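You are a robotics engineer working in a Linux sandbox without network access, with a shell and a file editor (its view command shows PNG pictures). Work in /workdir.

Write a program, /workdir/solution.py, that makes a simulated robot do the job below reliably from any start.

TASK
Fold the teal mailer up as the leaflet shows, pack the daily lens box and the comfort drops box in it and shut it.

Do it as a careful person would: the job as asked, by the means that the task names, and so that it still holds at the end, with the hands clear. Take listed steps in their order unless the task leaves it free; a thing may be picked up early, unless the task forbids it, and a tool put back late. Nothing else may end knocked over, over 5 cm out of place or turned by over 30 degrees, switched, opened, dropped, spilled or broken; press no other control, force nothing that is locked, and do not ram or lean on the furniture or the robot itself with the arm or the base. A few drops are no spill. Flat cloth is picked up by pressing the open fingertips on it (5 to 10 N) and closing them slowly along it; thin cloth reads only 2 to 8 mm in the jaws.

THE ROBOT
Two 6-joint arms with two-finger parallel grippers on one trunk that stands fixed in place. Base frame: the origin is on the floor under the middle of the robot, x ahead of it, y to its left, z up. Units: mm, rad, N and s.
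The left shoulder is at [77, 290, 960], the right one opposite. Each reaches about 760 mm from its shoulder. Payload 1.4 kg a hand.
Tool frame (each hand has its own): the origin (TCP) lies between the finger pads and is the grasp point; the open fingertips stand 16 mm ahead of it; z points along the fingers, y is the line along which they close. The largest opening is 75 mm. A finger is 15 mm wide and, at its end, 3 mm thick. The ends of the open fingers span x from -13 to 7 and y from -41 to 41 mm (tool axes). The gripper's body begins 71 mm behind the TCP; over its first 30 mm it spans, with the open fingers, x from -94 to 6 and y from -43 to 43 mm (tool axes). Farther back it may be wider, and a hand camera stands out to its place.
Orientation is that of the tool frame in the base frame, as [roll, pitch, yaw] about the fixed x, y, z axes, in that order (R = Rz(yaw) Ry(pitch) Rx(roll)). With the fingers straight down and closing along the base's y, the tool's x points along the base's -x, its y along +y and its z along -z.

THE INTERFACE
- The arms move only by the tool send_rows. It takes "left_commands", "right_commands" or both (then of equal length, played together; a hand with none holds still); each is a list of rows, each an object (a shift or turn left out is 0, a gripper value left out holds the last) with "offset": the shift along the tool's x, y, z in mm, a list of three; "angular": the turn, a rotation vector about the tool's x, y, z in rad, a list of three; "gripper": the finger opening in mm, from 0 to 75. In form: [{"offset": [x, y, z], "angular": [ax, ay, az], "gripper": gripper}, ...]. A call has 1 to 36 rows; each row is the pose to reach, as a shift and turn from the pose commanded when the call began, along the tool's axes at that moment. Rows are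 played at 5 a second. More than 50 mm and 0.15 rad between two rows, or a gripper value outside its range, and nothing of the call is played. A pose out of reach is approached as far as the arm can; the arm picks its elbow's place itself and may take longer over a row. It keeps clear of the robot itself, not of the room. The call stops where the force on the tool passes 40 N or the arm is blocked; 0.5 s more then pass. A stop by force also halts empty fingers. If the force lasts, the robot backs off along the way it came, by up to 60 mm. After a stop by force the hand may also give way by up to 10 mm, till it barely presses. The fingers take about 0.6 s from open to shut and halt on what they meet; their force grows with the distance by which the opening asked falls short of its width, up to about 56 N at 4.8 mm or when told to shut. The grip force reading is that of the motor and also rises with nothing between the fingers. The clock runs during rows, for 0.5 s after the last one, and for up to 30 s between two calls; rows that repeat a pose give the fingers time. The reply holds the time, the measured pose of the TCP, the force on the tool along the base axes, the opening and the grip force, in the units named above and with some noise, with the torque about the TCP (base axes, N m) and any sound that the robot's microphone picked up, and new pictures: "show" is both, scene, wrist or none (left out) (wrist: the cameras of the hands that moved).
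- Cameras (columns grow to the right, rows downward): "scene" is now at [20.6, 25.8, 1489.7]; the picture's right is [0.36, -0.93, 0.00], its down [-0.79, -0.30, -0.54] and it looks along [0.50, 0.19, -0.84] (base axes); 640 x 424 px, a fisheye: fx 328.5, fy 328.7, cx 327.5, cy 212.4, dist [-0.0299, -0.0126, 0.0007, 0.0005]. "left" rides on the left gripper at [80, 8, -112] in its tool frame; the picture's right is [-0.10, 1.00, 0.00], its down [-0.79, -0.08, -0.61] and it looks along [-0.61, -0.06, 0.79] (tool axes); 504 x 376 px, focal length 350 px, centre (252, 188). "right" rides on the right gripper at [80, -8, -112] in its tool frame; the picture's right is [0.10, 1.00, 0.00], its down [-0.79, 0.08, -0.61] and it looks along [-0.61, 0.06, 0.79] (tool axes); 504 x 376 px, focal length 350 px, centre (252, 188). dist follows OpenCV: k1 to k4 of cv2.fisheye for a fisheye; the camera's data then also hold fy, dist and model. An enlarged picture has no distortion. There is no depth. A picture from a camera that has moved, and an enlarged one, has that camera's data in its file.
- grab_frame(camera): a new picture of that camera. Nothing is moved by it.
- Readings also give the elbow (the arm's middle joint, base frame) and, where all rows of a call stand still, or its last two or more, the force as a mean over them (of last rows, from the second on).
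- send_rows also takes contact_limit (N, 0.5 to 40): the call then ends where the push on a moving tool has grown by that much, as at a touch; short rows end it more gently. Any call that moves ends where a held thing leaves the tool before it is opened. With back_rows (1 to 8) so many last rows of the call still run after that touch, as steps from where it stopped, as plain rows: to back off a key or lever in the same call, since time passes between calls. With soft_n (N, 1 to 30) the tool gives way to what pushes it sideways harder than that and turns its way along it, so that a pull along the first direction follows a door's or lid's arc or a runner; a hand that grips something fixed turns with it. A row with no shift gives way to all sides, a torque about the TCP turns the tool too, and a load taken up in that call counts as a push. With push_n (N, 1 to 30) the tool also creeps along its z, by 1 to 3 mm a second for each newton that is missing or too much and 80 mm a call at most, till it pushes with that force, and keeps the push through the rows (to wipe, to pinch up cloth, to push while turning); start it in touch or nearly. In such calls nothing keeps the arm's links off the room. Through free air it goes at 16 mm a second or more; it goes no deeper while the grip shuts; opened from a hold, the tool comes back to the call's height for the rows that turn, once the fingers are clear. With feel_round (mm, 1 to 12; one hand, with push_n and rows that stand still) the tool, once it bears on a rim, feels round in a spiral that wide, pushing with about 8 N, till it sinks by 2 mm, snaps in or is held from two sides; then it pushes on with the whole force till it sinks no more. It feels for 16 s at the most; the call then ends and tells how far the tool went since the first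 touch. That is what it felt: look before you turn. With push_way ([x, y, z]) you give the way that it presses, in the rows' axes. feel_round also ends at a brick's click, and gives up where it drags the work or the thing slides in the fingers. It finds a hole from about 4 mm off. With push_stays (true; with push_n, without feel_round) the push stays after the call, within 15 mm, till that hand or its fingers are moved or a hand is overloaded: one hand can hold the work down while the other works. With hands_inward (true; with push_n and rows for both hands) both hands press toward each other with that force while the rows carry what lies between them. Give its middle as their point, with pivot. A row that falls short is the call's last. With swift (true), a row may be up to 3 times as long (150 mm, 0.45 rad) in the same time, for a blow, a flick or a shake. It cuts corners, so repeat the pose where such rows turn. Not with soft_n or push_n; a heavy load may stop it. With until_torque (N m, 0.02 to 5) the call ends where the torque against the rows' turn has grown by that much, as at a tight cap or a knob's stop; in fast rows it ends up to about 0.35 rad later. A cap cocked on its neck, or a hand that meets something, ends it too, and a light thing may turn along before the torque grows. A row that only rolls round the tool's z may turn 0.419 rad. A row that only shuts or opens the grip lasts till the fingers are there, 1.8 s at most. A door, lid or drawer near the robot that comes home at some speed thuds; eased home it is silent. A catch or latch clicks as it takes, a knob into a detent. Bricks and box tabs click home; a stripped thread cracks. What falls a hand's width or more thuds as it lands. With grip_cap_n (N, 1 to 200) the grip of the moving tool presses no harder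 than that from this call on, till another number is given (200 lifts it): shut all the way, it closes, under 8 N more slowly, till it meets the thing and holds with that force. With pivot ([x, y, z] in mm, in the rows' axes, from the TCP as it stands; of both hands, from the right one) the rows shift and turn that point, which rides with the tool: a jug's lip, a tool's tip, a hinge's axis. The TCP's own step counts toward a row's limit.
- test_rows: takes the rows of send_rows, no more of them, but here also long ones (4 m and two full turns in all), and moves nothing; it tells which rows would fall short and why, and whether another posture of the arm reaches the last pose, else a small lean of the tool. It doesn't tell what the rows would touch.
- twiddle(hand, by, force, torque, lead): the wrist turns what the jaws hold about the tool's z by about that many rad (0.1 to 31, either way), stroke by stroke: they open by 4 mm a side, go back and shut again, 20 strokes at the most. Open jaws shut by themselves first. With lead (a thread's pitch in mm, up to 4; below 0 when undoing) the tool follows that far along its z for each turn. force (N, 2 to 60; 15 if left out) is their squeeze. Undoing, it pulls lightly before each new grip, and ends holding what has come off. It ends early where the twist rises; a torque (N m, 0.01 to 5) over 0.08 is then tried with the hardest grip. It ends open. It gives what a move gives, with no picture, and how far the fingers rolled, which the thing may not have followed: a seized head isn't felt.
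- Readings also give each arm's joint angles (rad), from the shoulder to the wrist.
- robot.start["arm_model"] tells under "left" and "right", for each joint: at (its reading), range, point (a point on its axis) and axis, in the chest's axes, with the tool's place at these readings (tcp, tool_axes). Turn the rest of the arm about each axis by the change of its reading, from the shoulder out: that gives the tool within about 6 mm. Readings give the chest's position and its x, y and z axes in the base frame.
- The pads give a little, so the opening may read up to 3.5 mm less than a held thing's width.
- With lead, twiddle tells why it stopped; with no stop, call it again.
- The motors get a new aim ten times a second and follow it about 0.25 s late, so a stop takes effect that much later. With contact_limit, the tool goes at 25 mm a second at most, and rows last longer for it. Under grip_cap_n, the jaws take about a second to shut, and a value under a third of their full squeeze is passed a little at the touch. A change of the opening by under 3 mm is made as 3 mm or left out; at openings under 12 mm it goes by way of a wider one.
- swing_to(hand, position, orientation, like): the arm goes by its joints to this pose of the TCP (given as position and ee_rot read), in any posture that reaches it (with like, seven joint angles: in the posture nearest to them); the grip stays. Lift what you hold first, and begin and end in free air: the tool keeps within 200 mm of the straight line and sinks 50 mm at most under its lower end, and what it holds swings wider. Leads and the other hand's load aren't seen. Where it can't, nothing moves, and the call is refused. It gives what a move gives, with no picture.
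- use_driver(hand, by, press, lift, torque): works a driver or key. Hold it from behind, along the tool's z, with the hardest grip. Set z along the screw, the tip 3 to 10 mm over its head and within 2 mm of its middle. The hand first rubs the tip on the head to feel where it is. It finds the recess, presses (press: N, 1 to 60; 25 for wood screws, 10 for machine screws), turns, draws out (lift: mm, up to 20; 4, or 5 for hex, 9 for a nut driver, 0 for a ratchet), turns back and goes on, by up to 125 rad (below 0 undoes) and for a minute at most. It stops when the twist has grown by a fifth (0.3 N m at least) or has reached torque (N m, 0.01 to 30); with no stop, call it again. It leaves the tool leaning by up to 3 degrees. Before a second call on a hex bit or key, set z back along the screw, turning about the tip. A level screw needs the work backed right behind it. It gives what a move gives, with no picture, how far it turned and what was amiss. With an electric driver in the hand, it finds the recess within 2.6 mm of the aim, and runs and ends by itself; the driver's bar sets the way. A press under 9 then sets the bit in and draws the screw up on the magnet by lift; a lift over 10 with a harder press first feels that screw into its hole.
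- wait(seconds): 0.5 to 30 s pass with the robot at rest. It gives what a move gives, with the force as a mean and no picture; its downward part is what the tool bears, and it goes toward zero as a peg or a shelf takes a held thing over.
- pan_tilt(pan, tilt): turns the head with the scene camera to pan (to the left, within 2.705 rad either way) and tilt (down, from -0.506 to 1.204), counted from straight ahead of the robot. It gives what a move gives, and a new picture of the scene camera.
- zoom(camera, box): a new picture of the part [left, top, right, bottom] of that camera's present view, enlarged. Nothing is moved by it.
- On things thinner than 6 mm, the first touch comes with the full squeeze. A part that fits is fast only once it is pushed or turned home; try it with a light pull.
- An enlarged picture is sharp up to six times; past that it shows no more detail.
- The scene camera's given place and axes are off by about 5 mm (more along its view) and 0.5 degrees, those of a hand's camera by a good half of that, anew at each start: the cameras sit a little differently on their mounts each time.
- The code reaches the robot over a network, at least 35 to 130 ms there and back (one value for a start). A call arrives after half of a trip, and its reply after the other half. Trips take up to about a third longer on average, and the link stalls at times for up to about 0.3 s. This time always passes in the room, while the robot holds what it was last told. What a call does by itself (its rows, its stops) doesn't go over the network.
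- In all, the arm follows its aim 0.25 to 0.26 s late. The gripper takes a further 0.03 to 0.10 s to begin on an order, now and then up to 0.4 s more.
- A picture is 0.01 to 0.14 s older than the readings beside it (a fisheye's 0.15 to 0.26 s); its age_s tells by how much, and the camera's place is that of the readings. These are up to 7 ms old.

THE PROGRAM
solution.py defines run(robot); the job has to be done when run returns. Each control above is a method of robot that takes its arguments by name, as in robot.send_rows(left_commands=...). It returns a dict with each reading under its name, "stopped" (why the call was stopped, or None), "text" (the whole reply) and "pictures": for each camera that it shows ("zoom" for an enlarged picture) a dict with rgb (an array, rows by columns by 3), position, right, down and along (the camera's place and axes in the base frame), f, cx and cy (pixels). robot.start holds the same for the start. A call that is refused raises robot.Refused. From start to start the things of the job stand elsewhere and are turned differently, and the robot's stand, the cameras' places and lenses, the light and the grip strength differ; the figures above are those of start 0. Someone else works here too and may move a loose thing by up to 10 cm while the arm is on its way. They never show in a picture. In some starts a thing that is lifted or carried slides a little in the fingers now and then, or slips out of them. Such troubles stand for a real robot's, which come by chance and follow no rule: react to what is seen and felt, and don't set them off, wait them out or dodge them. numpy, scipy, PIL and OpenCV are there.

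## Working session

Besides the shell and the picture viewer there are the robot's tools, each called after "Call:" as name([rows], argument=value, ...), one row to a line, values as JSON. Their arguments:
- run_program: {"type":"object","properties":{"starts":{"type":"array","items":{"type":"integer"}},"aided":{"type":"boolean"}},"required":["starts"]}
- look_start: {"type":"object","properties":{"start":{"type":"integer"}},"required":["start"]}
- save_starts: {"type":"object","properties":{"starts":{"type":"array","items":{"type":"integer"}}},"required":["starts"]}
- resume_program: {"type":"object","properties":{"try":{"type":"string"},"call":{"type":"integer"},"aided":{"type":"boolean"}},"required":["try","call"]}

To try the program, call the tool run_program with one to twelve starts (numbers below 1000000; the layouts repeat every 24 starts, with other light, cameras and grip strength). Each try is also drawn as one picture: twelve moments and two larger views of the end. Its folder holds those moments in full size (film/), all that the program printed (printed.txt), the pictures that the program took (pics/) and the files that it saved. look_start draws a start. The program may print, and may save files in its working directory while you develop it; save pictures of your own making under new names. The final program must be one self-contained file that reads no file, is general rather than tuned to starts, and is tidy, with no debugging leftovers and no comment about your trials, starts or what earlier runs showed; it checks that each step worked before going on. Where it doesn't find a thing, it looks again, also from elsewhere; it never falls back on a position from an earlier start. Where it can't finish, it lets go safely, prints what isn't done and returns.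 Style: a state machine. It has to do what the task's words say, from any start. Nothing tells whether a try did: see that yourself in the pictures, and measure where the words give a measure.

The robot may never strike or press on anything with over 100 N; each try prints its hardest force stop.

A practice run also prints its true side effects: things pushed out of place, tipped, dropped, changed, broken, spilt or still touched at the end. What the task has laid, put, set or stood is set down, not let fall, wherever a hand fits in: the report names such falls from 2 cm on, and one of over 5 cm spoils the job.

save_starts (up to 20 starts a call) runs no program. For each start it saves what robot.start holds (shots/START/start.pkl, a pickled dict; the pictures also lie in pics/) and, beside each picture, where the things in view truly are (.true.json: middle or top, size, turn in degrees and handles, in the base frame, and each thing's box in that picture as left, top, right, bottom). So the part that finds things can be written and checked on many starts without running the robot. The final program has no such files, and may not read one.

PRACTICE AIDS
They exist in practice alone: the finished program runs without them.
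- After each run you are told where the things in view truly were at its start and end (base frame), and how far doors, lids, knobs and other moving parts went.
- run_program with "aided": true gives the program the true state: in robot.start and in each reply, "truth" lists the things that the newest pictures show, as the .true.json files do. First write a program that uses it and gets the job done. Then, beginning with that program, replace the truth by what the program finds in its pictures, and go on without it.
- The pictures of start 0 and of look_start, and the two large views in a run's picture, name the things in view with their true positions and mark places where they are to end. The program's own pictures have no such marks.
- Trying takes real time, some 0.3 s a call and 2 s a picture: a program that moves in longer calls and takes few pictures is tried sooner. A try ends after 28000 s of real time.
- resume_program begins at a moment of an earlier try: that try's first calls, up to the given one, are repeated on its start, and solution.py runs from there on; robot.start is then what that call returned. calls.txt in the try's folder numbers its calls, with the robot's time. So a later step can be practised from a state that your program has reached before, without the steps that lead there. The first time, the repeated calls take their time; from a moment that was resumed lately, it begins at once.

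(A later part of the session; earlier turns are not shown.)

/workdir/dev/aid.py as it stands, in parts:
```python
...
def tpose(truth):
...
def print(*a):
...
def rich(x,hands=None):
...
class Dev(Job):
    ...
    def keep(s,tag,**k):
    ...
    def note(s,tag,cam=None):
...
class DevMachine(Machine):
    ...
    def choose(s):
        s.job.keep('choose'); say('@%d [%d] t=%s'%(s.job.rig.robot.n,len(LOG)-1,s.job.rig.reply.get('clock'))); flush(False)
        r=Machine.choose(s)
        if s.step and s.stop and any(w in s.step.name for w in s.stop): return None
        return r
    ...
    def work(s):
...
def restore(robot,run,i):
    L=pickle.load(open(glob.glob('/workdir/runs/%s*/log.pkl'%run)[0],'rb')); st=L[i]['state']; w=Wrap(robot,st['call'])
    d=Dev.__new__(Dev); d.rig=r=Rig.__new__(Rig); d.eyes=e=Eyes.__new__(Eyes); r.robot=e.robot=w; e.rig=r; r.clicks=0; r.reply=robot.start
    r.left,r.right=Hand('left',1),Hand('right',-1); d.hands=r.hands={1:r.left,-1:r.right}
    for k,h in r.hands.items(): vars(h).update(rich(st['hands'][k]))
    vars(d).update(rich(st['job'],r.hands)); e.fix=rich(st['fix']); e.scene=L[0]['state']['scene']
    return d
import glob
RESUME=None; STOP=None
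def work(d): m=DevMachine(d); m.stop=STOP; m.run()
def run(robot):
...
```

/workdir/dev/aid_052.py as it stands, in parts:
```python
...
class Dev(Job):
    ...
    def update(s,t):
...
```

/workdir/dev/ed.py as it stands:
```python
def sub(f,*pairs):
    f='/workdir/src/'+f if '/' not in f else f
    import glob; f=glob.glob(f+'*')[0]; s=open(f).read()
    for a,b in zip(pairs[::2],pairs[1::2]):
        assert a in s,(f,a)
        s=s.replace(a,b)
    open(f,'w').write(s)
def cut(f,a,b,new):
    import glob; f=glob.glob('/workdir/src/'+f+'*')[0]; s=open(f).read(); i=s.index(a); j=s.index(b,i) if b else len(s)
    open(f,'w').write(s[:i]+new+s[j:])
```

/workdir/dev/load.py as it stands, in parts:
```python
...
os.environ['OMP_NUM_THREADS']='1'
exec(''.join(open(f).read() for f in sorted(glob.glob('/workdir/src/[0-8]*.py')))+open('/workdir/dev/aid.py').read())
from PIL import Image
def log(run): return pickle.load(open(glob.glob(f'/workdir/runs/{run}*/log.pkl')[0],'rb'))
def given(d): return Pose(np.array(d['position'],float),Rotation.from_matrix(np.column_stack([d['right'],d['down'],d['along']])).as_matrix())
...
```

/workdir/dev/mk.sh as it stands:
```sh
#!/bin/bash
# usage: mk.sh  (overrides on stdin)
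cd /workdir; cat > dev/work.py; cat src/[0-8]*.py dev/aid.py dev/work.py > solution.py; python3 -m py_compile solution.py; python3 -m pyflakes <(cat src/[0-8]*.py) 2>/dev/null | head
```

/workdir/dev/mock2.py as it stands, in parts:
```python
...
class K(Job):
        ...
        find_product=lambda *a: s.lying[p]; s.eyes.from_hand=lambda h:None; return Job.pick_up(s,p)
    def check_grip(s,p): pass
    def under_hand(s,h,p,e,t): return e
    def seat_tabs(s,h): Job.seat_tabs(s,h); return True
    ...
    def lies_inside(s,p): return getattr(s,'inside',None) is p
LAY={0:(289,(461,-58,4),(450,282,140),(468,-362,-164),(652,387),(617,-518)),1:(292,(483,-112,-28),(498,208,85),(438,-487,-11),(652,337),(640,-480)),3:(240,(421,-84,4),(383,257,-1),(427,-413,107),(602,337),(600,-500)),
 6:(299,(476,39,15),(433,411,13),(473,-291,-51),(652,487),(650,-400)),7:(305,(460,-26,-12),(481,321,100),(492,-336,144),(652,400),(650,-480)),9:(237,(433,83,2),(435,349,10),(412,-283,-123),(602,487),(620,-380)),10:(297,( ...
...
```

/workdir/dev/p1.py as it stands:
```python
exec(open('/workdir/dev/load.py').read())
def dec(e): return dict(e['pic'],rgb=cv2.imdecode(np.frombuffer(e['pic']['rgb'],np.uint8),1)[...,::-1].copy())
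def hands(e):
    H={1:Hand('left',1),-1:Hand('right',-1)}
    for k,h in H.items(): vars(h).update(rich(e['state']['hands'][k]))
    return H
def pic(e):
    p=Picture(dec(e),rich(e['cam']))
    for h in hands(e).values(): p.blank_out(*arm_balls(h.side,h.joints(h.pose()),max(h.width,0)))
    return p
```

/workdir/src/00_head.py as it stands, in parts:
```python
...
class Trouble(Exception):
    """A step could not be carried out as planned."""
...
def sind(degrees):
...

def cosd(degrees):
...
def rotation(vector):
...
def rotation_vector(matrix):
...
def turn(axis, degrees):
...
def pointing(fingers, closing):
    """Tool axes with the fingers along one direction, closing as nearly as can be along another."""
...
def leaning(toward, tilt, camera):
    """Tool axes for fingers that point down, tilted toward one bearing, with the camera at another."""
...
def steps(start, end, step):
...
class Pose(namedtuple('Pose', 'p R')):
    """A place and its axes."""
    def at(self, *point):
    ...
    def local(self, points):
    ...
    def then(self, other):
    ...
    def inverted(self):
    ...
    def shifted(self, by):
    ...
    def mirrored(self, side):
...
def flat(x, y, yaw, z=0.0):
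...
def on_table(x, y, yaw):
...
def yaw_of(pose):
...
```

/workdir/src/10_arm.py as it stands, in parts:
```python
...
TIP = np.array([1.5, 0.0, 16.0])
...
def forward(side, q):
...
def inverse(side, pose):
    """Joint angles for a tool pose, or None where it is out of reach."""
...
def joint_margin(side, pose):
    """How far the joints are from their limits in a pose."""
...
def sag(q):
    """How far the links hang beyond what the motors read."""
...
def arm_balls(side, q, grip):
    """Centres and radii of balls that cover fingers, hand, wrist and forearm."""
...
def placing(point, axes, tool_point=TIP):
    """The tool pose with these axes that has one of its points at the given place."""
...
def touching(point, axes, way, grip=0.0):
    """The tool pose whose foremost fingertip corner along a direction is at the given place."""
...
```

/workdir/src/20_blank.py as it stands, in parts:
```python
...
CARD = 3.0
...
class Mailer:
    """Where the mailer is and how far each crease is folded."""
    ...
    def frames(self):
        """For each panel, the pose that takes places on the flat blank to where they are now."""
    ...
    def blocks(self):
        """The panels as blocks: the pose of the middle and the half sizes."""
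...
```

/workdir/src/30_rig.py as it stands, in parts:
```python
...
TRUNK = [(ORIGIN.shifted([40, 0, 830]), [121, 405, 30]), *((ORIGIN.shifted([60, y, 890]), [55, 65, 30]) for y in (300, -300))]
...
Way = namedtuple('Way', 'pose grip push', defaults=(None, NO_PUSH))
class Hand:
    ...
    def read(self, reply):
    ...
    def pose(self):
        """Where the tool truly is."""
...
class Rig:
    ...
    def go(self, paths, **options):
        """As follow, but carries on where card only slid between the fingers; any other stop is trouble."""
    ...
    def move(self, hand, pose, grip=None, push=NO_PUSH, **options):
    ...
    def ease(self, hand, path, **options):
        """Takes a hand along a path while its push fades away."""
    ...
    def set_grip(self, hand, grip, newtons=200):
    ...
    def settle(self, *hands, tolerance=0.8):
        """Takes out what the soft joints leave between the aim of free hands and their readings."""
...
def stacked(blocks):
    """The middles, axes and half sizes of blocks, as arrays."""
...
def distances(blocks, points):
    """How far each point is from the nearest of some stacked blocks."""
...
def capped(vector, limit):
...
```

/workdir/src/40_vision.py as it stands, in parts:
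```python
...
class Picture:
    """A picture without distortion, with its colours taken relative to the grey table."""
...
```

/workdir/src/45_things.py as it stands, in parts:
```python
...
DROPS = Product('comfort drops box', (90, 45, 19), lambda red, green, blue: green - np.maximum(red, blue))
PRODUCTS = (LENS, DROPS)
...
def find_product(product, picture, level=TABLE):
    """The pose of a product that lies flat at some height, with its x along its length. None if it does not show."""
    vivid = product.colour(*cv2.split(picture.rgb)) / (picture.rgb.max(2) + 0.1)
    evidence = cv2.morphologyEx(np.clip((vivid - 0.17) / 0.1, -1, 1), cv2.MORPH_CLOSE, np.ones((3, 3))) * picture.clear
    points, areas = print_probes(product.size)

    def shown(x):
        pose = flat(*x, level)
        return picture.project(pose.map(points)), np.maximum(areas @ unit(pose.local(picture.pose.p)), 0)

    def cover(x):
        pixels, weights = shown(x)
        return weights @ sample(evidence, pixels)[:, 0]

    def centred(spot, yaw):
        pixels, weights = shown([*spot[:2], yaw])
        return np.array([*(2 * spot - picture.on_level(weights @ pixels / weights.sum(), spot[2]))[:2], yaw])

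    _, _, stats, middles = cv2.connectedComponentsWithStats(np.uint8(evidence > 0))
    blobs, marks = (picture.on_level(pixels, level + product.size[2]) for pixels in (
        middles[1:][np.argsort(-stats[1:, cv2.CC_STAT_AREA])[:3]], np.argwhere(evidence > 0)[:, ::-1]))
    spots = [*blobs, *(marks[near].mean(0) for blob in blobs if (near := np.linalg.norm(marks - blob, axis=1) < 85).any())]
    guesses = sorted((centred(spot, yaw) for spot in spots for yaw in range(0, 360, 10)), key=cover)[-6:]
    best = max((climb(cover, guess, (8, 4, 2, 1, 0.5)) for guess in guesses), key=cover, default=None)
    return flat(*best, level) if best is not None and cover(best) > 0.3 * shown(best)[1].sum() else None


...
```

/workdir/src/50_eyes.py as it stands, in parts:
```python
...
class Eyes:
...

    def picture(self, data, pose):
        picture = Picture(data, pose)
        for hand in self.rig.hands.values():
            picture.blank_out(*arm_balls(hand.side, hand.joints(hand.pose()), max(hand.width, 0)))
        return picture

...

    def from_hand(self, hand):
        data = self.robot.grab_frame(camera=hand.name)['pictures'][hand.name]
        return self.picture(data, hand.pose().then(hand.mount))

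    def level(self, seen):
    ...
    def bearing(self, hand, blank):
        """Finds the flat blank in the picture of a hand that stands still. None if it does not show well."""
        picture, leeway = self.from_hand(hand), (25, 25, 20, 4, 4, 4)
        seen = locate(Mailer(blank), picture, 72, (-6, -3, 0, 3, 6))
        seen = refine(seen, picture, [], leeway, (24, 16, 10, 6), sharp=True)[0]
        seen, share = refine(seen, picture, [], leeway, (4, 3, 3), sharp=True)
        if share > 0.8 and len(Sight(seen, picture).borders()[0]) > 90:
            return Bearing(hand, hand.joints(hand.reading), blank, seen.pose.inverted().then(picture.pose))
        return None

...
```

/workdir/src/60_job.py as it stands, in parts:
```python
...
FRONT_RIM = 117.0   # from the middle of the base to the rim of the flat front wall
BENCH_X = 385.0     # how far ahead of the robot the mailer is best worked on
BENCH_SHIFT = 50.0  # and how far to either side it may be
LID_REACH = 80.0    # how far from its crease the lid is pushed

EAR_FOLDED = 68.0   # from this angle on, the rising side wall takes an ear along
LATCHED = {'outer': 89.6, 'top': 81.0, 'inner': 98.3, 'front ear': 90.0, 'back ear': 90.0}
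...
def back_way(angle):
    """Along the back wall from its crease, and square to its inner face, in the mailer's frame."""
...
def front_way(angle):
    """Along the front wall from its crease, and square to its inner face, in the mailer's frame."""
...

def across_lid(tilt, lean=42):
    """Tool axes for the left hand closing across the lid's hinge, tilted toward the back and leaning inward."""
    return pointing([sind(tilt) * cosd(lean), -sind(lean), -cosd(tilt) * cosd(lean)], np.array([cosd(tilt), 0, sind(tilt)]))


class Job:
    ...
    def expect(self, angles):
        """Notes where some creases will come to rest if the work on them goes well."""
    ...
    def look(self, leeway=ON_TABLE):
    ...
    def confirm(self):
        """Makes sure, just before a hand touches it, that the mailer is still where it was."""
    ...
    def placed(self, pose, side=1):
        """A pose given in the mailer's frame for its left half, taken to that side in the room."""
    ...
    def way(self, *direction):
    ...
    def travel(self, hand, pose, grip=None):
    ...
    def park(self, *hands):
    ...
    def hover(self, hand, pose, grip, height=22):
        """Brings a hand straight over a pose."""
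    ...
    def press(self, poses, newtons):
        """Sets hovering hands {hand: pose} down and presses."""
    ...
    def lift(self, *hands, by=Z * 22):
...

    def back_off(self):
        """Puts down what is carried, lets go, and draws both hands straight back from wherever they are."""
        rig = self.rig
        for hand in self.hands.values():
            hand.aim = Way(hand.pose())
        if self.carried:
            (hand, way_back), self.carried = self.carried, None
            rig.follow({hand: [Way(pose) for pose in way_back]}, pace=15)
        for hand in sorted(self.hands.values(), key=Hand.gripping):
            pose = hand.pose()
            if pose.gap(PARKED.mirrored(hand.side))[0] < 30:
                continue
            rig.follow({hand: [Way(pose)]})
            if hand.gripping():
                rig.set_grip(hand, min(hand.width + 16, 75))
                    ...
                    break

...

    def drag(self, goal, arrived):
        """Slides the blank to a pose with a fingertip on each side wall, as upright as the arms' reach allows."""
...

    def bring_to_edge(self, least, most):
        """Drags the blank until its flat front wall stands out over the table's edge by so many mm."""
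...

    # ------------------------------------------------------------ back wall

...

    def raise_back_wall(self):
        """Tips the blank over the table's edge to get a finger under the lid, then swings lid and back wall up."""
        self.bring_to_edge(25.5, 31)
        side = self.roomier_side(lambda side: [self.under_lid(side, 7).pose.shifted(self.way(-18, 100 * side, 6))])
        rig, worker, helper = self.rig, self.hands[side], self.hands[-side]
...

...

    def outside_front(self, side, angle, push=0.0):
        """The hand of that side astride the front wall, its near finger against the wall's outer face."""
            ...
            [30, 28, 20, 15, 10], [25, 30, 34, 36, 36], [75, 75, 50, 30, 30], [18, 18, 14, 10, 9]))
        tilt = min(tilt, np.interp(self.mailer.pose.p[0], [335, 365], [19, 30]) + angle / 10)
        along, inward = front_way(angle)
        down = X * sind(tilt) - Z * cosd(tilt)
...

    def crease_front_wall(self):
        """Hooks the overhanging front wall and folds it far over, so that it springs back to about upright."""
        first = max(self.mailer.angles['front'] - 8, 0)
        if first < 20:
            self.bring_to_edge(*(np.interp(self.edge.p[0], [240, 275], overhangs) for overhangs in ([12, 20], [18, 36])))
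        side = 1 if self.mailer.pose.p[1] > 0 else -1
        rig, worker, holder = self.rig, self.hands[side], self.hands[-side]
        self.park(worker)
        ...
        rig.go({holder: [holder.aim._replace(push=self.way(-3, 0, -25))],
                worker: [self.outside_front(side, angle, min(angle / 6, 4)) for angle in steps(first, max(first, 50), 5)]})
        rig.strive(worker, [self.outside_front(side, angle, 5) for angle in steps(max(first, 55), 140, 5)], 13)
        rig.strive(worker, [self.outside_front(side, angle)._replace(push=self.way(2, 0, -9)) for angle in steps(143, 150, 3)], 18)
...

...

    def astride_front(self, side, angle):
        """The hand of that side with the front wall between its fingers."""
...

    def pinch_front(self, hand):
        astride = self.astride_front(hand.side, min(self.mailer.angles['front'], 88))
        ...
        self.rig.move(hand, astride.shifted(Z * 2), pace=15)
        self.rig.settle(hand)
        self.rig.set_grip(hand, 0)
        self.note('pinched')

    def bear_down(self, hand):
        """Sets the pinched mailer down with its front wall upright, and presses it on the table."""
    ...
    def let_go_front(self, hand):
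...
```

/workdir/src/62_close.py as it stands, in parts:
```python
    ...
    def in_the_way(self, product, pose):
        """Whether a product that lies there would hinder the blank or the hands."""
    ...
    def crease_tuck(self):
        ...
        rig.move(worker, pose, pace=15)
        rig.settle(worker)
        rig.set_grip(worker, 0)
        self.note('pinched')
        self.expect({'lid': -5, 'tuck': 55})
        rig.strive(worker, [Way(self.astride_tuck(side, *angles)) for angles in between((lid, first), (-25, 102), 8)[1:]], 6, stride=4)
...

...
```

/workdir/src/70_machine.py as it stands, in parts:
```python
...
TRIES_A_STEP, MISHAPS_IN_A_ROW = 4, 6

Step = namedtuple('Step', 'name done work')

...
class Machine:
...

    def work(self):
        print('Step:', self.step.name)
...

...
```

View /workdir/pics/s.png

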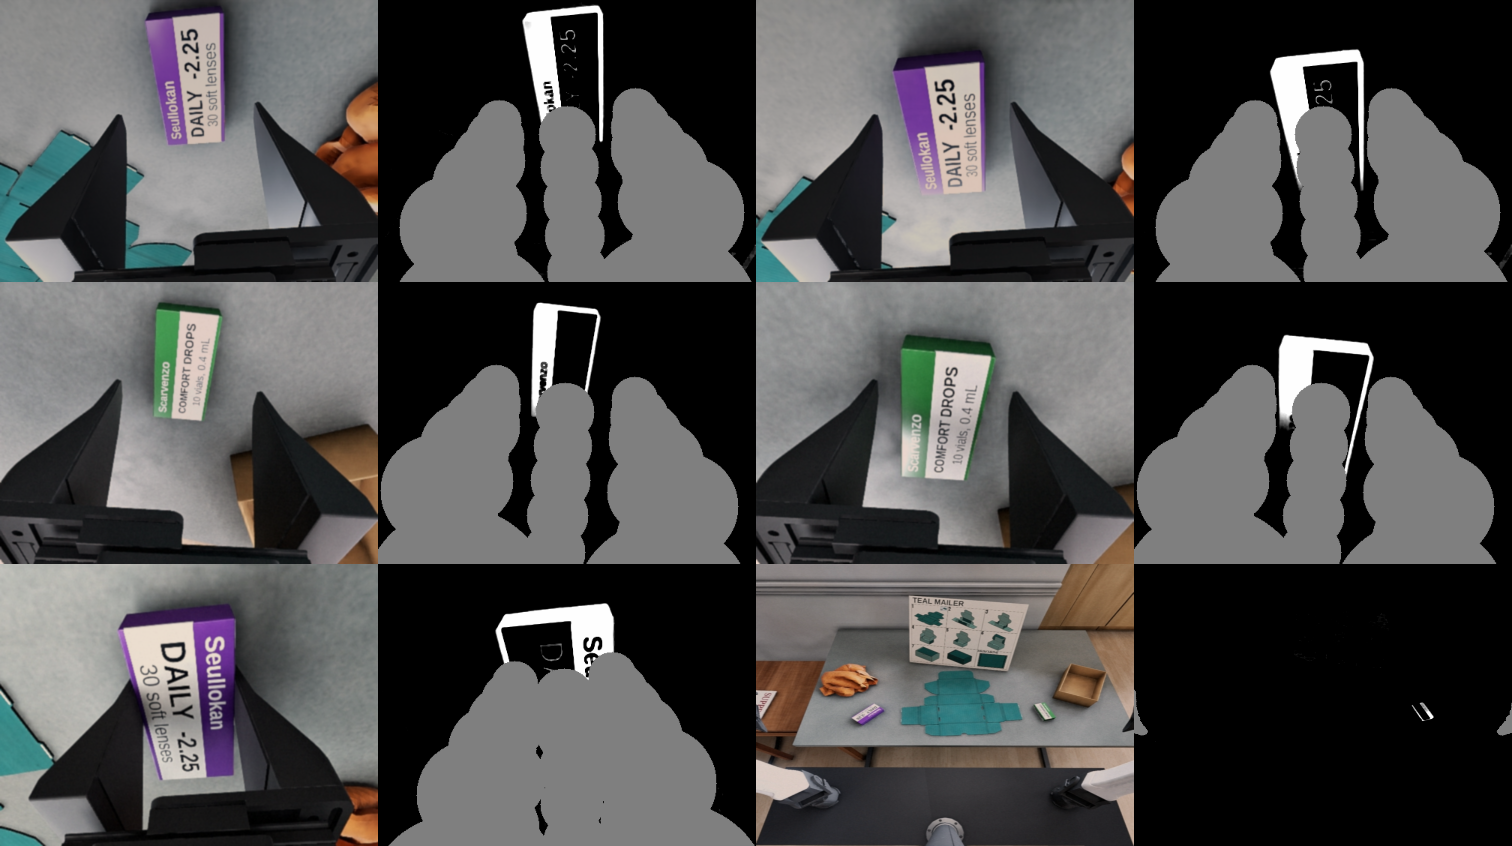

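```bash
cd /workdir; cat > /tmp/e.py <<'E'
exec(open('/workdir/dev/ed.py').read())
sub('50','''    def picture(self, data, pose):
        picture = Picture(data, pose)
        for hand in self.rig.hands.values():
''','''    def picture(self, data, pose, masked=True):
        picture = Picture(data, pose)
        for hand in self.rig.hands.values() if masked else ():
''','''    def from_hand(self, hand):''','''    def from_hand(self, hand, masked=False):''',"hand.pose().then(hand.mount))\n","hand.pose().then(hand.mount), masked)\n","self.from_hand(hand), (25","self.from_hand(hand, masked=True), (25")
E
python3 /tmp/e.py
cat > dev/p2.py <<'E'
exec(open('/workdir/dev/p1.py').read())
src=open('/workdir/src/45_things.py').read().replace("    return flat(*best, level) if","    globals().update(Q=-1 if best is None else cover(best)/shown(best)[1].sum())\n    return flat(*best, level) if")
items=[]
for run in sys.argv[2:]:
    L=log(run); off=None
    for i,e in enumerate(L):
        if e['tag']=='look' and i<8: T=tpose(e['truth'])[0]; F=rich(e['seen']).pose.then(T.inverted())
        if e['tag'] in('find','grip') and e['pic']['f']<360 and e['pic']['rgb'] and dec(e)['rgb'].shape[1]==504:
            cam=rich(e['cam']); ts=[t for t in e['truth'] if 'box' in t['name'] and t['name'][:4]!='mail']
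            if not ts: continue
            t=min(ts,key=lambda t:np.linalg.norm(t['centre']-cam.p))
            if np.linalg.norm(t['centre']-cam.p)<260: items.append((run,i,e['tag'],Picture(dec(e),cam),e['level'],{p.name:p for p in PRODUCTS}[t['name']],F.then(flat(*t['centre'][:2],t['yaw'],t['centre'][2]))))
for th in sys.argv[1].split(','):
    exec(src.replace('vivid - 0.17','vivid - '+th)); last=None
    for run,i,tag,p,lv,pr,T in items:
        r=find_product(pr,p,lv)
        if run!=last: print('\n',th,run,end=': '); last=run
        d=None if r is None else T.local(r.p)[:2]*np.sign(T.local(p.pose.p)[0])
        print('%d%s h%d q%.1f %s'%(i,tag[0]*(tag=='grip'),p.pose.p[2]-lv,Q,'-' if r is None else '(%.0f,%.0f,%.0f)'%(*d,yaw_of(T.inverted().then(r)))),end='; ')
E
python3 dev/p2.py 0.17,0.1 059_start0 059_start3 059_start11 059_start1
```

```text
 0.17 059_start0: 13 h203 q0.8 (4,0,-0); 14 h159 q0.6 (3,1,-1); 22 h202 q0.8 (4,-0,-0); 23 h159 q0.6 (3,-0,-0); 31 h203 q0.8 (4,-1,-0); 32 h159 q0.6 (3,1,-0); 40 h202 q0.8 (6,-0,-0); 41 h159 q0.7 (3,1,-0); 
 0.17 059_start3: 11 h198 q0.8 (5,-5,1); 12 h153 q0.8 (3,-5,0); 13 h128 q0.7 (3,-4,-0); 14g h127 q0.7 (3,-4,-0); 15g h127 q0.7 (2,-5,-0); 16g h127 q0.7 (3,-5,-0); 22 h200 q0.6 (-0,3,1); 30 h202 q0.6 (0,3,1); 31 h158 q0.4 (0,2,-0); 32 h133 q0.2 -; 40 h203 q0.7 (1,3,1); 41 h157 q0.4 (-0,1,-0); 42 h132 q0.2 -; 50 h202 q0.6 (0,3,1); 
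 0.17 059_start11: 11 h201 q0.8 (0,-1,-0); 12 h157 q0.8 (1,-1,-0); 20 h200 q0.8 (1,-2,-0); 21 h157 q0.8 (2,-2,0); 22 h130 q0.8 (-1,-1,-0); 30 h201 q0.8 (1,-1,-0); 31 h157 q0.8 (1,-1,-0); 32 h131 q0.8 (2,-2,-0); 33g h131 q0.8 (1,-1,0); 34g h131 q0.8 (1,-2,0); 35g h131 q0.8 (0,-4,-0); 41 h204 q0.7 (3,2,0); 42 h160 q0.7 (0,0,0); 43 h135 q0.7 (0,1,0); 44g h134 q0.6 (1,2,1); 45g h134 q0.6 (-1,2,-0); 46g h134 q0.5 (-1,1,2); 
 0.17 059_start1: 11 h201 q0.8 (0,-1,-0); 12 h157 q0.8 (1,-1,-0); 20 h200 q0.8 (1,-2,-0); 21 h157 q0.8 (2,-2,0); 22 h130 q0.8 (-1,-1,-0); 30 h201 q0.8 (1,-1,-0); 31 h157 q0.8 (1,-1,-0); 32 h131 q0.8 (2,-2,-0); 33g h131 q0.8 (1,-1,0); 34g h131 q0.8 (1,-2,0); 35g h131 q0.8 (0,-4,-0); 41 h204 q0.7 (3,2,0); 42 h160 q0.7 (0,0,0); 43 h135 q0.7 (0,1,0); 44g h134 q0.6 (1,2,1); 45g h134 q0.6 (-1,2,-0); 46g h134 q0.5 (-1,1,2); 
 0.1 059_start0: 13 h203 q0.9 (4,0,-0); 14 h159 q0.7 (3,1,-0); 22 h202 q0.9 (4,0,-0); 23 h159 q0.7 (3,-0,-0); 31 h203 q0.9 (4,-1,-0); 32 h159 q0.8 (3,1,-0); 40 h202 q0.9 (5,-0,-1); 41 h159 q0.8 (3,1,-1); 
 0.1 059_start3: 11 h198 q0.9 (5,-5,1); 12 h153 q0.9 (3,-5,0); 13 h128 q0.8 (4,-4,0); 14g h127 q0.8 (4,-4,-0); 15g h127 q0.8 (2,-5,-0); 16g h127 q0.8 (3,-5,-0); 22 h200 q0.8 (0,2,0); 30 h202 q0.8 (0,3,0); 31 h158 q0.6 (0,2,0); 32 h133 q0.4 (-0,2,-0); 40 h203 q0.8 (1,3,1); 41 h157 q0.6 (0,1,0); 42 h132 q0.4 (1,2,-0); 50 h202 q0.8 (0,2,1); 
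 0.1 059_start11: 11 h201 q0.9 (1,-1,-0); 12 h157 q0.9 (1,-1,-0); 20 h200 q0.9 (1,-2,-0); 21 h157 q0.9 (2,-2,-0); 22 h130 q0.9 (-0,-1,-0); 30 h201 q0.9 (1,-1,-0); 31 h157 q0.9 (1,-2,-0); 32 h131 q0.9 (2,-2,-0); 33g h131 q0.9 (1,-1,0); 34g h131 q0.9 (1,-2,0); 35g h131 q0.9 (0,-4,-0); 41 h204 q0.8 (3,1,0); 42 h160 q0.8 (0,0,0); 43 h135 q0.8 (1,0,0); 44g h134 q0.7 (1,2,0); 45g h134 q0.7 (-0,2,0); 46g h134 q0.7 (-0,2,1); 
 0.1 059_start1: 11 h201 q0.9 (1,-1,-0); 12 h157 q0.9 (1,-1,-0); 20 h200 q0.9 (1,-2,-0); 21 h157 q0.9 (2,-2,-0); 22 h130 q0.9 (-0,-1,-0); 30 h201 q0.9 (1,-1,-0); 31 h157 q0.9 (1,-2,-0); 32 h131 q0.9 (2,-2,-0); 33g h131 q0.9 (1,-1,0); 34g h131 q0.9 (1,-2,0); 35g h131 q0.9 (0,-4,-0); 41 h204 q0.8 (3,1,0); 42 h160 q0.8 (0,0,0); 43 h135 q0.8 (1,0,0); 44g h134 q0.7 (1,2,0); 45g h134 q0.7 (-0,2,0); 46g h134 q0.7 (-0,2,1); 
```

```bash
cd /workdir; sed -i "s#glob.glob(f'/workdir/runs/{run}\*/log.pkl')\[0\]#f'/workdir/runs/{run}/log.pkl'#" dev/load.py; sed -i "s#glob.glob('/workdir/runs/%s\*/log.pkl'%run)\[0\]#'/workdir/runs/%s/log.pkl'%run#" dev/aid.py; cat > /tmp/a.py <<'E'
exec(open('/workdir/dev/p1.py').read())
for n in range(12):
    st=pickle.load(open(f'shots/{n}/start.pkl','rb')); out=[]
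    for c,d in st['pictures'].items():
        p=Picture(d,given(d)); m=cv2.erode(np.uint8(p.teal>0.9),np.ones((3,3)))>0
        if m.sum()<300: continue
        v=DROPS.colour(*cv2.split(p.rgb))/(p.rgb.max(2)+0.1); out.append('%s %.2f/%.2f'%(c[0],np.median(v[m]),np.percentile(v[m],90)))
    print(n,out)
E
python3 /tmp/a.py
```

```text
0 ['s -0.02/0.03', 'r -0.05/0.02', 'l -0.02/0.00']
1 ['s -0.07/-0.05', 'r -0.03/-0.02', 'l -0.03/-0.02']
2 ['s -0.04/0.02', 'r -0.04/0.01', 'l -0.01/0.03']
3 ['s -0.02/-0.01', 'r -0.03/-0.02', 'l -0.02/-0.01']
4 ['s -0.02/0.04', 'r -0.04/-0.02', 'l -0.03/-0.01']
5 ['s -0.04/-0.03', 'r -0.03/-0.02', 'l -0.02/-0.01']
6 ['s -0.04/-0.03', 'r -0.03/-0.02', 'l -0.02/-0.01']
7 ['s -0.03/-0.01', 'r -0.03/-0.02', 'l -0.03/-0.01']
8 ['s -0.04/-0.03', 'r -0.03/-0.03', 'l -0.03/-0.02']
9 ['s -0.03/-0.02', 'r -0.04/-0.03', 'l -0.02/-0.02']
10 ['s -0.04/-0.02', 'r -0.04/-0.03', 'l -0.03/-0.02']
11 ['s -0.03/-0.02', 'r -0.03/-0.03', 'l -0.02/-0.01']
```

```bash
cd /workdir; sed -i 's/vivid - 0.17/vivid - 0.1/; s/cover(best) > 0.3 \*/cover(best) > 0.25 */' src/45_things.py; cat > dev/c1.py <<'E'
exec(open('/workdir/dev/p1.py').read())
def solve(B,H,spread,T=None,w=0.7,loss='soft_l1',rot=200):
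    first={1:0,-1:12}; centre=B[0][2]
    def shift(x): return centre.then(flat(*x[24:])).then(centre.inverted())
    def mis(x):
        rows=[]
        for side,q,blank,cam in B:
            y=x[first[side]:]; mount=Pose(y[6:9],rotation(y[9:12])).then(H[side].mount)
            b=forward(side,q+y[:6]+sag(q)); s=(T or shift(x).then(blank)).then(cam).then(mount.inverted())
            rows.append([*b.at(TIP)-s.at(TIP),*rot*rotation_vector(b.R@s.R.T)])
        return np.array(rows)
    x=spread*least_squares(lambda z:np.append(mis(z*spread),w*z),np.zeros(27),loss=loss).x
    return x,mis(x),(T or shift(x).then(centre))
def data(run):
    L=log(run); e=[e for e in L if e['tag']=='cal'][0]; H=hands(e)
    return [(b[0][1],b[1],rich(b[2]),rich(b[3])) for b in e['bearings']],H,tpose(L[1]['truth'])[0]
if __name__=='__main__':
  for run in sys.argv[1:]:
    B,H,T=data(run); print(run)
    for name,sp,t in (('now',[0.03]*6+[3]*3+[0.006]*3,None),('truth',[0.1]*6+[3]*3+[0.006]*3,T),('new',[0.012]*3+[0.06]*3+[3]*3+[0.006]*3,None)):
        x,m,P=solve(B,H,np.array(sp*2+[8,8,0.6]),t)
        print(' ',name,np.round(x[:6]*1000).astype(int),np.round(x[6:9],1),np.round(x[12:18]*1000).astype(int),np.round(x[18:21],1),'shift',np.round((P.p-T.p)[:2],1),round(yaw_of(P)-yaw_of(T),1),'rms',np.round(np.sqrt((m**2).mean(0)),1))
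E
python3 dev/c1.py 059_start0 059_start1 059_start3 059_start11
```

```text
059_start0
  now [  7  -8  -5 -22  35  34] [ 1.2  0.6 -0.3] [ -9  -4  -9 -16 -15  26] [-2.6  3.2  1.1] shift [4.5 0.8] -0.3 rms [0.9 1.1 0.9 0.7 0.5 0.7]
  truth [ 15 -16  10 -26  40  47] [ 1.6  0.7 -0.9] [ -6 -14  12 -25 -16  24] [-2.6  3.2 -0.3] shift [0. 0.] 0.0 rms [1.4 1.3 0.9 0.9 0.8 0.8]
  new [  7  -8  -5 -22  35  35] [ 1.2  0.6 -0.3] [ -9  -4  -8 -17 -15  26] [-2.6  3.2  1.1] shift [4.4 0.9] -0.3 rms [0.9 1.1 0.9 0.7 0.5 0.7]
059_start1
  now [ -1   0  -5   2 -19  38] [ 0.6  0.1 -1.3] [ -4  -6  -4  19  20 -18] [-1.1  1.5 -1.1] shift [-4. -5.] -0.1 rms [0.7 0.9 1.  0.5 0.4 0.5]
  truth [-13  -1  -2   0 -23  30] [ 0.4  0.2 -1.6] [  3   6 -29  30  21 -13] [-1.4  2.1  1.1] shift [0. 0.] 0.0 rms [1.3 0.8 1.  0.8 0.6 0.6]
  new [ -1   0  -4   2 -19  39] [ 0.6  0.2 -1.3] [ -3  -6  -4  19  20 -18] [-1.1  1.5 -1.2] shift [-4.1 -4.9] -0.1 rms [0.7 0.9 1.  0.5 0.4 0.5]
059_start3
  now [-20  13 -22 100 -15 -97] [-2.7  1.   4.5] [ -8   8 -12  66 -29 -16] [-1.9  0.   0.9] shift [-15.9   2.5] 0.1 rms [0.7 0.9 1.2 0.5 0.7 0.4]
  truth [ -36   45  -97  138  -18 -115] [-4.7  0.7 11.2] [-25  49 -91 103 -29 -31] [-2.3  0.1  4.3] shift [0. 0.] 0.0 rms [3.7 2.7 2.3 0.9 1.4 0.7]
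  new [-19  12 -20  99 -15 -98] [-2.7  0.9  4.5] [ -7   7 -10  65 -29 -16] [-1.9  0.1  0.9] shift [-16.1   2.6] 0.1 rms [0.7 0.9 1.1 0.5 0.7 0.4]
059_start11
  now [-11 -15   5   5  12 -53] [-1.8 -0.6  1.8] [ 10   1 -18 -21 -24 -25] [-1.5 -3.4 -2.3] shift [-1.2  7.3] 1.0 rms [0.4 0.6 0.7 0.6 0.5 0.5]
  truth [  6  -4 -17  16  12 -55] [-2.1 -0.6  3.5] [  0 -10   9 -33 -21 -20] [-0.5 -2.9 -4.8] shift [0. 0.] 0.0 rms [1.3 1.2 0.8 0.6 0.6 0.6]
  new [-10 -13   3   6  12 -54] [-1.8 -0.6  2. ] [  9   0 -16 -21 -24 -25] [-1.5 -3.3 -2.3] shift [-1.   6.9] 0.9 rms [0.4 0.6 0.7 0.6 0.5 0.5]
```

```bash
cd /workdir; cat > /tmp/a.py <<'E'
exec(open('/workdir/dev/load.py').read())
def tipped(pose,t):
    h=Pose(np.array([54,0,0.]),np.eye(3)); return pose.then(h).then(Pose(np.zeros(3),turn(Y,t))).then(h.inverted())
def chk(side,P,g=40):
    m=joint_margin(side,P)
    if m<0: return '  --  '
    c,r=arm_balls(side,inverse(side,P),g); return '%.2f/%3d'%(m,(distances(stacked(TRUNK),c)-r).min())
for y in (0,50):
 for t in (36,45):
  for lean in (32,45,55):
    row=[]
    for x in (313,335,360,385,410):
        fr=Mailer(tipped(on_table(x,y,0),t)).frames()['front']
        P=fr.then(placing(np.array([-82,42,1.5]),pointing([cosd(lean),-sind(lean),0],Z)))
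        row.append(chk(1,P)+' '+chk(1,P.shifted(fr.R@[-50,0,0])))
    print(y,t,lean,' | '.join(row))
E
python3 /tmp/a.py
```

```text
0 36 32 0.17/-16 0.19/-10 | 0.19/ -6 0.18/ -1 | 0.23/ 10 0.20/  8 | 0.27/ 29 0.22/ 22 | 0.33/ 41 0.26/ 37
0 36 45 0.02/-15   --   | 0.05/ -6   --   | 0.10/ 10 0.03/  8 | 0.17/ 23 0.07/ 22 | 0.23/ 40 0.13/ 32
0 36 55   --     --   |   --     --   |   --     --   |   --   0.01/  2 | 0.08/ 32 0.08/ 14
0 45 32 0.26/ 17 0.29/ 25 | 0.29/ 32 0.31/ 37 | 0.34/ 50 0.33/ 51 | 0.39/ 69 0.37/ 68 | 0.46/ 90 0.42/ 85
0 45 45 0.09/ 17 0.10/ 22 | 0.14/ 32 0.13/ 35 | 0.20/ 50 0.17/ 50 | 0.27/ 67 0.22/ 68 | 0.35/ 84 0.29/ 86
0 45 55 0.01/ 10   --   | 0.07/ 19 0.02/ 32 | 0.15/ 34 0.08/ 46 | 0.23/ 52 0.15/ 55 | 0.31/ 72 0.22/ 68
50 36 32   --   0.00/-10 | 0.00/ -6   --   | 0.05/ 10 0.01/  8 | 0.11/ 20 0.04/ 22 | 0.17/ 34 0.09/ 37
50 36 45   --     --   |   --     --   |   --     --   | 0.03/ -1   --   | 0.11/ 16   --  
50 36 55   --     --   |   --     --   |   --     --   |   --     --   | 0.03/ 18   --  
50 45 32 0.09/ 17 0.14/ 25 | 0.13/ 32 0.15/ 37 | 0.18/ 50 0.18/ 51 | 0.25/ 69 0.23/ 68 | 0.32/ 86 0.28/ 85
50 45 45   --     --   |   --     --   | 0.07/ 37 0.05/ 50 | 0.16/ 50 0.11/ 66 | 0.24/ 68 0.18/ 75
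50 45 55   --     --   |   --     --   | 0.04/ 24   --   | 0.13/ 43 0.05/ 51 | 0.23/ 64 0.13/ 63
```

```bash
cd /workdir; cat > /tmp/a.py <<'E'
exec(open('/workdir/dev/load.py').read())
def tipped(pose,t):
    h=flat(54,0,0); return pose.then(h).then(Pose(np.zeros(3),turn(Y,t))).then(h.inverted())
res=[]
for toward,tilt,cam,v in combinations((-90,-70,-50,-30),(25,35,45),(60,90,120,150,180),(45,)):
    ax=leaning(toward,tilt,cam); jm=9; cl=99; ot=99
    for x,y in ((370,0),(405,0),(370,55),(405,55)):
        M=on_table(x,y,0)
        for b in (38,50):
          for t in (0,b/2,b):
            m=Mailer(tipped(M,t),{'back':b}); fr=m.frames()
            P=touching(fr['lid'].at(140,v,CARD),ax,-fr['lid'].R[:,2]); j=joint_margin(1,P); jm=min(jm,j)
            if j<0: break
            c,r=arm_balls(1,inverse(1,P),0); far=np.linalg.norm(c-P.at(TIP),axis=1)>45
            cl=min(cl,(distances(stacked(m.blocks()),c[far])-r[far]).min())
            if t==b:
                W=fr['front'].then(placing(np.array([-82,42,1.5]),pointing([cosd(32),-sind(32),0],Z)).mirrored(-1))
                for Q in (W,W.shifted(fr['front'].R@[-50,0,0])):
                    c2,r2=arm_balls(-1,inverse(-1,Q),45); ot=min(ot,(np.linalg.norm(c[:,None]-c2,axis=2)-r[:,None]-r2).min())
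    res.append((min(jm*100,cl*2,ot*0.6),toward,tilt,cam,round(jm,2),round(cl),round(ot)))
for r in sorted(res)[::-1][:8]: print(r)
E
python3 /tmp/a.py
```

```text
(np.float64(51.709417385024636), -50, 25, 90, np.float64(0.93), 26, 86)
(np.float64(50.63911341409356), -50, 35, 120, np.float64(1.12), 25, 99)
(np.float64(50.47719133156606), -30, 35, 120, np.float64(1.11), 27, 84)
(np.float64(48.852594409771314), -50, 35, 90, np.float64(0.94), 29, 81)
(np.float64(48.380650023852), -50, 45, 90, np.float64(0.88), 26, 81)
(np.float64(45.46660743552563), -30, 25, 90, np.float64(0.96), 29, 76)
(np.float64(44.96824452270994), -70, 35, 90, np.float64(0.9), 22, 99)
(np.float64(44.02580429703096), -70, 25, 90, np.float64(0.77), 22, 99)
```

```bash
cd /workdir; cat > /tmp/e.py <<'E'
exec(open('/workdir/dev/ed.py').read())
cut('60','    def drag(self, goal, arrived):','    # ------------------------------------------------------------ back wall','''    def near(self, goal, along, across, skew):
        """Whether the mailer is within so many mm and degrees of a pose."""
        off = goal.inverted().then(self.mailer.pose)
        return (np.abs([*off.p[:2], yaw_of(off)]) < (along, across, skew)).all()

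    def drag(self, goal, *tolerances):
        """Slides the blank to a pose with a fingertip on each side wall, as upright as the arms' reach allows."""
        if self.near(goal, *tolerances):
            return
        aim, beyond = self.mailer.pose, np.zeros(3)
        choices = [touching(np.array([u, 120, CARD]), leaning(0, tilt, 180), -Z) for u, tilt in ((0, 0), (-10, 15), (-25, 25), (-35, 40))]
        spots = {hand: max((choice.mirrored(side) for choice in choices),
                           key=lambda spot: min(0.3, *(joint_margin(side, pose.then(spot)) for pose in (aim, goal))))
                 for side, hand in self.hands.items()}
        pulls = {hand: capped(goal.at(spot.at(TIP)) - aim.at(spot.at(TIP)), 2.6) - Z * 8 for hand, spot in spots.items()}
        for hand, spot in spots.items():
            self.hover(hand, aim.then(spot), 0)
        self.confirm()
        self.press({hand: aim.then(spot) for hand, spot in spots.items()}, 8)
        for _ in range(7):
            last, aim = aim, goal.then(flat(*beyond))
            self.mailer = Mailer(goal, self.mailer.angles)
            self.rig.go({hand: [Way(last.toward(aim, share).then(spot), push=pulls[hand]) for share in (0.25, 0.5, 0.75, 1)]
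                         for hand, spot in spots.items()}, pace=8, hold=1)
            self.look()
            if self.near(goal, *np.multiply(tolerances, 0.6)):
                break
            short = self.mailer.pose.inverted().then(goal)
            beyond = np.clip(beyond + [*short.p[:2], yaw_of(short)], (-35, -35, -12), (35, 35, 12))
        self.lift(*spots)
        self.look()
        if not self.near(goal, *tolerances):
            raise Trouble('the blank would not slide into place')

    def bring_to_bench(self):
        """Slides the mailer to where both hands reach all round it, by its front wall if that is up."""
        if self.mailer.angles['front'] < 60:
            self.drag(self.bench, *BENCH_TOLERANCES)
            return
        hand = self.hands[1 if self.mailer.pose.p[1] > 0 else -1]
        self.pinch_front(hand)
        self.mailer = Mailer(self.bench, self.mailer.angles)
        self.bear_down(hand)
        self.let_go_front(hand)

''')
sub('60',"        self.bring_to_edge(25.5, 31)\n","        self.drag(self.edge.shifted(self.edge.R[:, 0] * (FRONT_RIM - OVERHANG)), 5, 18, 3)\n",
"BENCH_SHIFT = 50.0  # and how far to either side it may be\n","BENCH_SHIFT = 50.0  # and how far to either side it may be\nOVERHANG = 29.0     # how far the blank stands out over the table's edge when it is tipped\n",
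"EAR_FOLDED = 68.0","BENCH_TOLERANCES = (16, 20, 6)     # mm along and across, and degrees\nEAR_FOLDED = 68.0",
"        tilt = min(tilt, np.interp(self.mailer.pose.p[0], [335, 365], [19, 30]) + angle / 10)\n","")
cut('60','    def crease_front_wall(self):','        side = 1 if self.mailer.pose.p[1] > 0 else -1\n        rig, worker, holder','''    def crease_front_wall(self):
        """Hooks the raised front wall and folds it far over, so that it springs back to about upright."""
        first = self.mailer.angles['front'] - 10
''')
sub('60',"self.outside_front(side, angle, min(angle / 6, 4)) for angle in steps(first, max(first, 50), 5)]","self.outside_front(side, angle, min((angle - first) / 5, 4)) for angle in steps(first, first + 25, 5)]",
"steps(max(first, 55), 140, 5)","steps(first + 30, 140, 5)")
cut('60','    def outside_front(self','    def outside_front(self','''    def astride_front(self, side, angle, tip=0.0):
        """The hand of that side with the front wall between its fingers, while the base is tipped back by some degrees."""
        frame = Mailer(tipped_back(tip), {'front': angle}).frames()['front']
        return self.placed(frame.then(placing(np.array([-80, 42, CARD / 2]), pointing([cosd(32), -sind(32), 0], Z))), side)

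    def on_back_of_blank(self, side, angle):
        """The hand of that side with its fingertips on the lid, which lies in line with the back wall."""
        along, inward = back_way(angle)
        return self.placed(touching([54, 45, CARD / 2] + 86 * along + inward * CARD / 2, leaning(-50, 35, 120), -inward), side)

    def raise_front_wall(self):
        """Presses the lid down, which lifts the front wall; then takes that and bends it up against the table."""
        side, tip = (-1 if self.mailer.pose.p[1] > 0 else 1), self.mailer.angles['back']
        rig, worker, helper = self.rig, self.hands[side], self.hands[-side]
        self.park(worker)
        self.hover(helper, self.on_back_of_blank(-side, tip), 0)
        self.confirm()
        rig.go({helper: [Way(self.on_back_of_blank(-side, angle)) for angle in steps(tip, 6, 6)]}, pace=10)
        self.press({helper: self.on_back_of_blank(-side, 0)}, 6)
        self.note('tipped')
        astride = self.astride_front(side, 0, tip)
        blocks = Mailer(self.mailer.pose.then(tipped_back(tip)), self.mailer.angles).blocks()
        rig.travel(worker, astride.shifted(self.way(front_way(tip)[0] * 55)), self.clutter + blocks, 50)
        rig.move(worker, astride, pace=15)
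        self.pinch(worker)
        self.lift(helper, by=self.way(0, -60 * side, 120))
        self.expect({'front': 48})
        rig.go({worker: [Way(self.astride_front(side, 92 * share, tip * (1 - share)), push=-Z * 6 * share) for share in steps(0, 1, 0.08)]}, hold=8)
        self.note('bent')
        rig.ease(worker, [Way(self.astride_front(side, angle)) for angle in steps(88, 58, 6)])
        rig.set_grip(worker, 40)
        self.lift(worker, by=self.way(front_way(65)[0] * 55))

''')
cut('60','    def astride_front(self, side, angle):','    def pinch_front','')
sub('60',"""        self.rig.settle(hand)
        self.rig.set_grip(hand, 0)
        self.note('pinched')
""","""        self.pinch(hand)
""","""    def back_off(self):""","""    def pinch(self, hand):
        self.rig.settle(hand)
        self.rig.set_grip(hand, 0)
        self.note('pinched')
        if hand.width < 0.8:
            raise Trouble('there is no card between the fingers')

    def back_off(self):""","def across_lid(","""def tipped_back(angle):
    \"\"\"The mailer's frame, in itself, when the base is tipped up about its back crease.\"\"\"
    return flat(54, 0, 0).then(Pose(np.zeros(3), turn(Y, angle))).then(flat(-54, 0, 0))


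def across_lid(""")
sub('62',"""        rig.settle(worker)
        rig.set_grip(worker, 0)
        self.note('pinched')
""","""        self.pinch(worker)
""")
cut('70','Step = namedtuple','    def work(self):','''# A step that lasts is not gone back to once it has been seen to be done.
Step = namedtuple('Step', 'name done work lasts', defaults=(True,))


def steps_of(job):
    """The steps in their order, each with whether the latest look shows it to be done."""
    yield Step('survey the table', job.bench is not None, job.survey)
    angles, sides = job.mailer.angles, {1: 'left', -1: 'right'}
    for product in PRODUCTS if len(job.latched) < 2 else ():
        yield Step(f'lay the {product.name} aside', not job.in_the_way(product, job.lying[product]), partial(job.move_aside, product), False)
    yield Step('raise the back wall', angles['back'] > 30, job.raise_back_wall)
    yield Step('bring the mailer within reach', job.near(job.bench, *BENCH_TOLERANCES) or angles['lid'] > 20, job.bring_to_bench, False)
    yield Step('raise the front wall', angles['front'] > 30, job.raise_front_wall)
    yield Step('fold the front wall up', angles['front'] > 76, job.crease_front_wall)
    yield Step('fold the back wall up', angles['back'] > 72, job.crease_back_wall)
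    for side, name in sides.items():
        yield Step(f'fold the {name} ears in', min(angles['front ear', side], angles['back ear', side]) > EAR_FOLDED,
                   partial(job.crease_ears, side))
    for side, name in sides.items():
        yield Step(f'roll the {name} side wall in', side in job.latched, partial(job.roll_side_wall, side))
    yield Step('bend the lid back', angles['lid'] < -6, job.open_lid)
    for product in PRODUCTS:
        yield Step(f'pack the {product.name}', product in job.packed, partial(job.pack, product))
    for side, name in sides.items():
        yield Step(f'bend the {name} wing in', angles['wing', side] > 74, partial(job.crease_wing, side))
    yield Step('bend the tuck', angles['tuck'] > 42, job.crease_tuck)
    yield Step('shut the lid', angles['lid'] > 85, job.shut_lid)


class Machine:
    """Looks, chooses the first step that is not done, carries it out, and looks again. Each state returns the next."""

    def __init__(self, job):
        self.job, self.step, self.passed, self.tries, self.mishaps = job, None, set(), Counter(), 0

    def choose(self):
        for self.step in steps_of(self.job):
            if not self.step.done and self.step.name not in self.passed:
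                self.tries[self.step.name] += 1
                return self.work if self.tries[self.step.name] <= TRIES_A_STEP else self.give_up
            if self.step.lasts:
                self.passed.add(self.step.name)
        print('Done: the mailer is folded, packed and shut.')
        return None

''')
sub('/workdir/dev/aid.py',"s.job.keep('choose');","s.job.keep('choose',passed=sorted(s.passed));","def work(d): m=DevMachine(d); m.stop=STOP; m.run()","def work(d): m=DevMachine(d); m.stop=STOP; m.passed=set(PASSED); m.run()",
"    vars(d).update(rich(st['job'],r.hands));","    PASSED[:]=L[i].get('passed',[]); vars(d).update(rich(st['job'],r.hands));","RESUME=None;","PASSED=[]; RESUME=None;")
sub('/workdir/dev/mock2.py',"    def check_grip(s,p): pass","    def check_grip(s,p): pass\n    def pinch(s,h): s.rig.settle(h); s.rig.set_grip(h,0)","3:(240,(421,-84,4),(383,257,-1),(427,-413,107)","3:(222,(405,-84,4),(367,257,-1),(411,-413,107)")
E
python3 /tmp/e.py; dev/mk.sh <<'E'
E
(timeout 280 python3 dev/mock2.py 1 3 6 9 > /tmp/m1.txt 2>&1 &  timeout 280 python3 dev/mock2.py 10 0 11 7 > /tmp/m2.txt 2>&1; wait); cat /tmp/m1.txt /tmp/m2.txt | cut -c1-500
```

```text
1 17 steps 760 s; cpu 8 ['Done: the mailer is folded, packed and shut.'] ['Done: the mailer is folded, packed and shut.'] {}
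3 19 steps 792 s; cpu 8 ['Done: the mailer is folded, packed and shut.'] ['Done: the mailer is folded, packed and shut.'] {('raise_back_wall', 1342): array([99,  2]), ('raise_back_wall', 1344): array([40,  2]), ('raise_back_wall', 1346): array([99,  2]), ('raise_back_wall', 1347): array([99,  2])}
6 18 steps 775 s; cpu 9 ['Done: the mailer is folded, packed and shut.'] ['Done: the mailer is folded, packed and shut.'] {}
9 19 steps 794 s; cpu 9 ['Done: the mailer is folded, packed and shut.'] ['Done: the mailer is folded, packed and shut.'] {}
10 17 steps 757 s; cpu 8 ['Done: the mailer is folded, packed and shut.'] ['Done: the mailer is folded, packed and shut.'] {}
0 18 steps 774 s; cpu 8 ['Done: the mailer is folded, packed and shut.'] ['Done: the mailer is folded, packed and shut.'] {}
11 19 steps 798 s; cpu 9 ['Done: the mailer is folded, packed and shut.'] ['Done: the mailer is folded, packed and shut.'] {}
7 18 steps 775 s; cpu 8 ['Done: the mailer is folded, packed and shut.'] ['Done: the mailer is folded, packed and shut.'] {}
```

```bash
cd /workdir; sed -n 1342,1347p solution.py; cat > /tmp/a.py <<'E'
exec(open('/workdir/dev/load.py').read())
res=[]
for toward,tilt,cam,v in combinations((-170,-150,-130,-110),(15,22,30),(30,50,70,90,110),(25,)):
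    ax=leaning(toward,tilt,cam); jm=9; cl=99
    for e,y in combinations((215,260,315),(-68,0,68)):
        for dz in (-5,28):
            P=on_table(e+88,y,0).then(touching(np.array([-109,v,CARD+dz]),ax,-Z)); j=joint_margin(1,P); jm=min(jm,j)
            if j<0: break
            c,r=arm_balls(1,inverse(1,P),0); cl=min(cl,(distances(stacked(TRUNK),c)-r).min())
    res.append((min(jm*100,cl),toward,tilt,cam,round(float(jm),2),round(cl)))
for r in sorted(res)[::-1][:6]+[r for r in res if r[1:4]==(-130,15,90)]: print(r)
E
python3 /tmp/a.py
```

```text
        self.press({helper: hold}, 15)
        self.expect({'back': 48})
        rig.go({worker: [self.under_lid(side, angle) for angle in steps(7, 105, 5)]}, hold=3)
        self.note('rolled')
        rig.go({worker: [self.under_lid(side, angle) for angle in steps(105, 36, 5)]})
        rig.move(worker, worker.aim.pose.shifted(self.way(-18, 110 * side, 25)))
(np.float64(33.025970400591426), -150, 30, 110, 0.41, 33)
(np.float64(29.729938688825968), -150, 30, 90, 0.44, 30)
(np.float64(27.08333047973622), -170, 22, 110, 0.28, 27)
(np.float64(26.695774942694953), -130, 30, 110, 0.72, 27)
(np.float64(26.235451881297564), -150, 22, 110, 0.48, 26)
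(np.float64(25.063815095614416), -170, 22, 90, 0.27, 25)
(np.float64(2.9336704193039793), -130, 15, 90, 0.69, 3)
```

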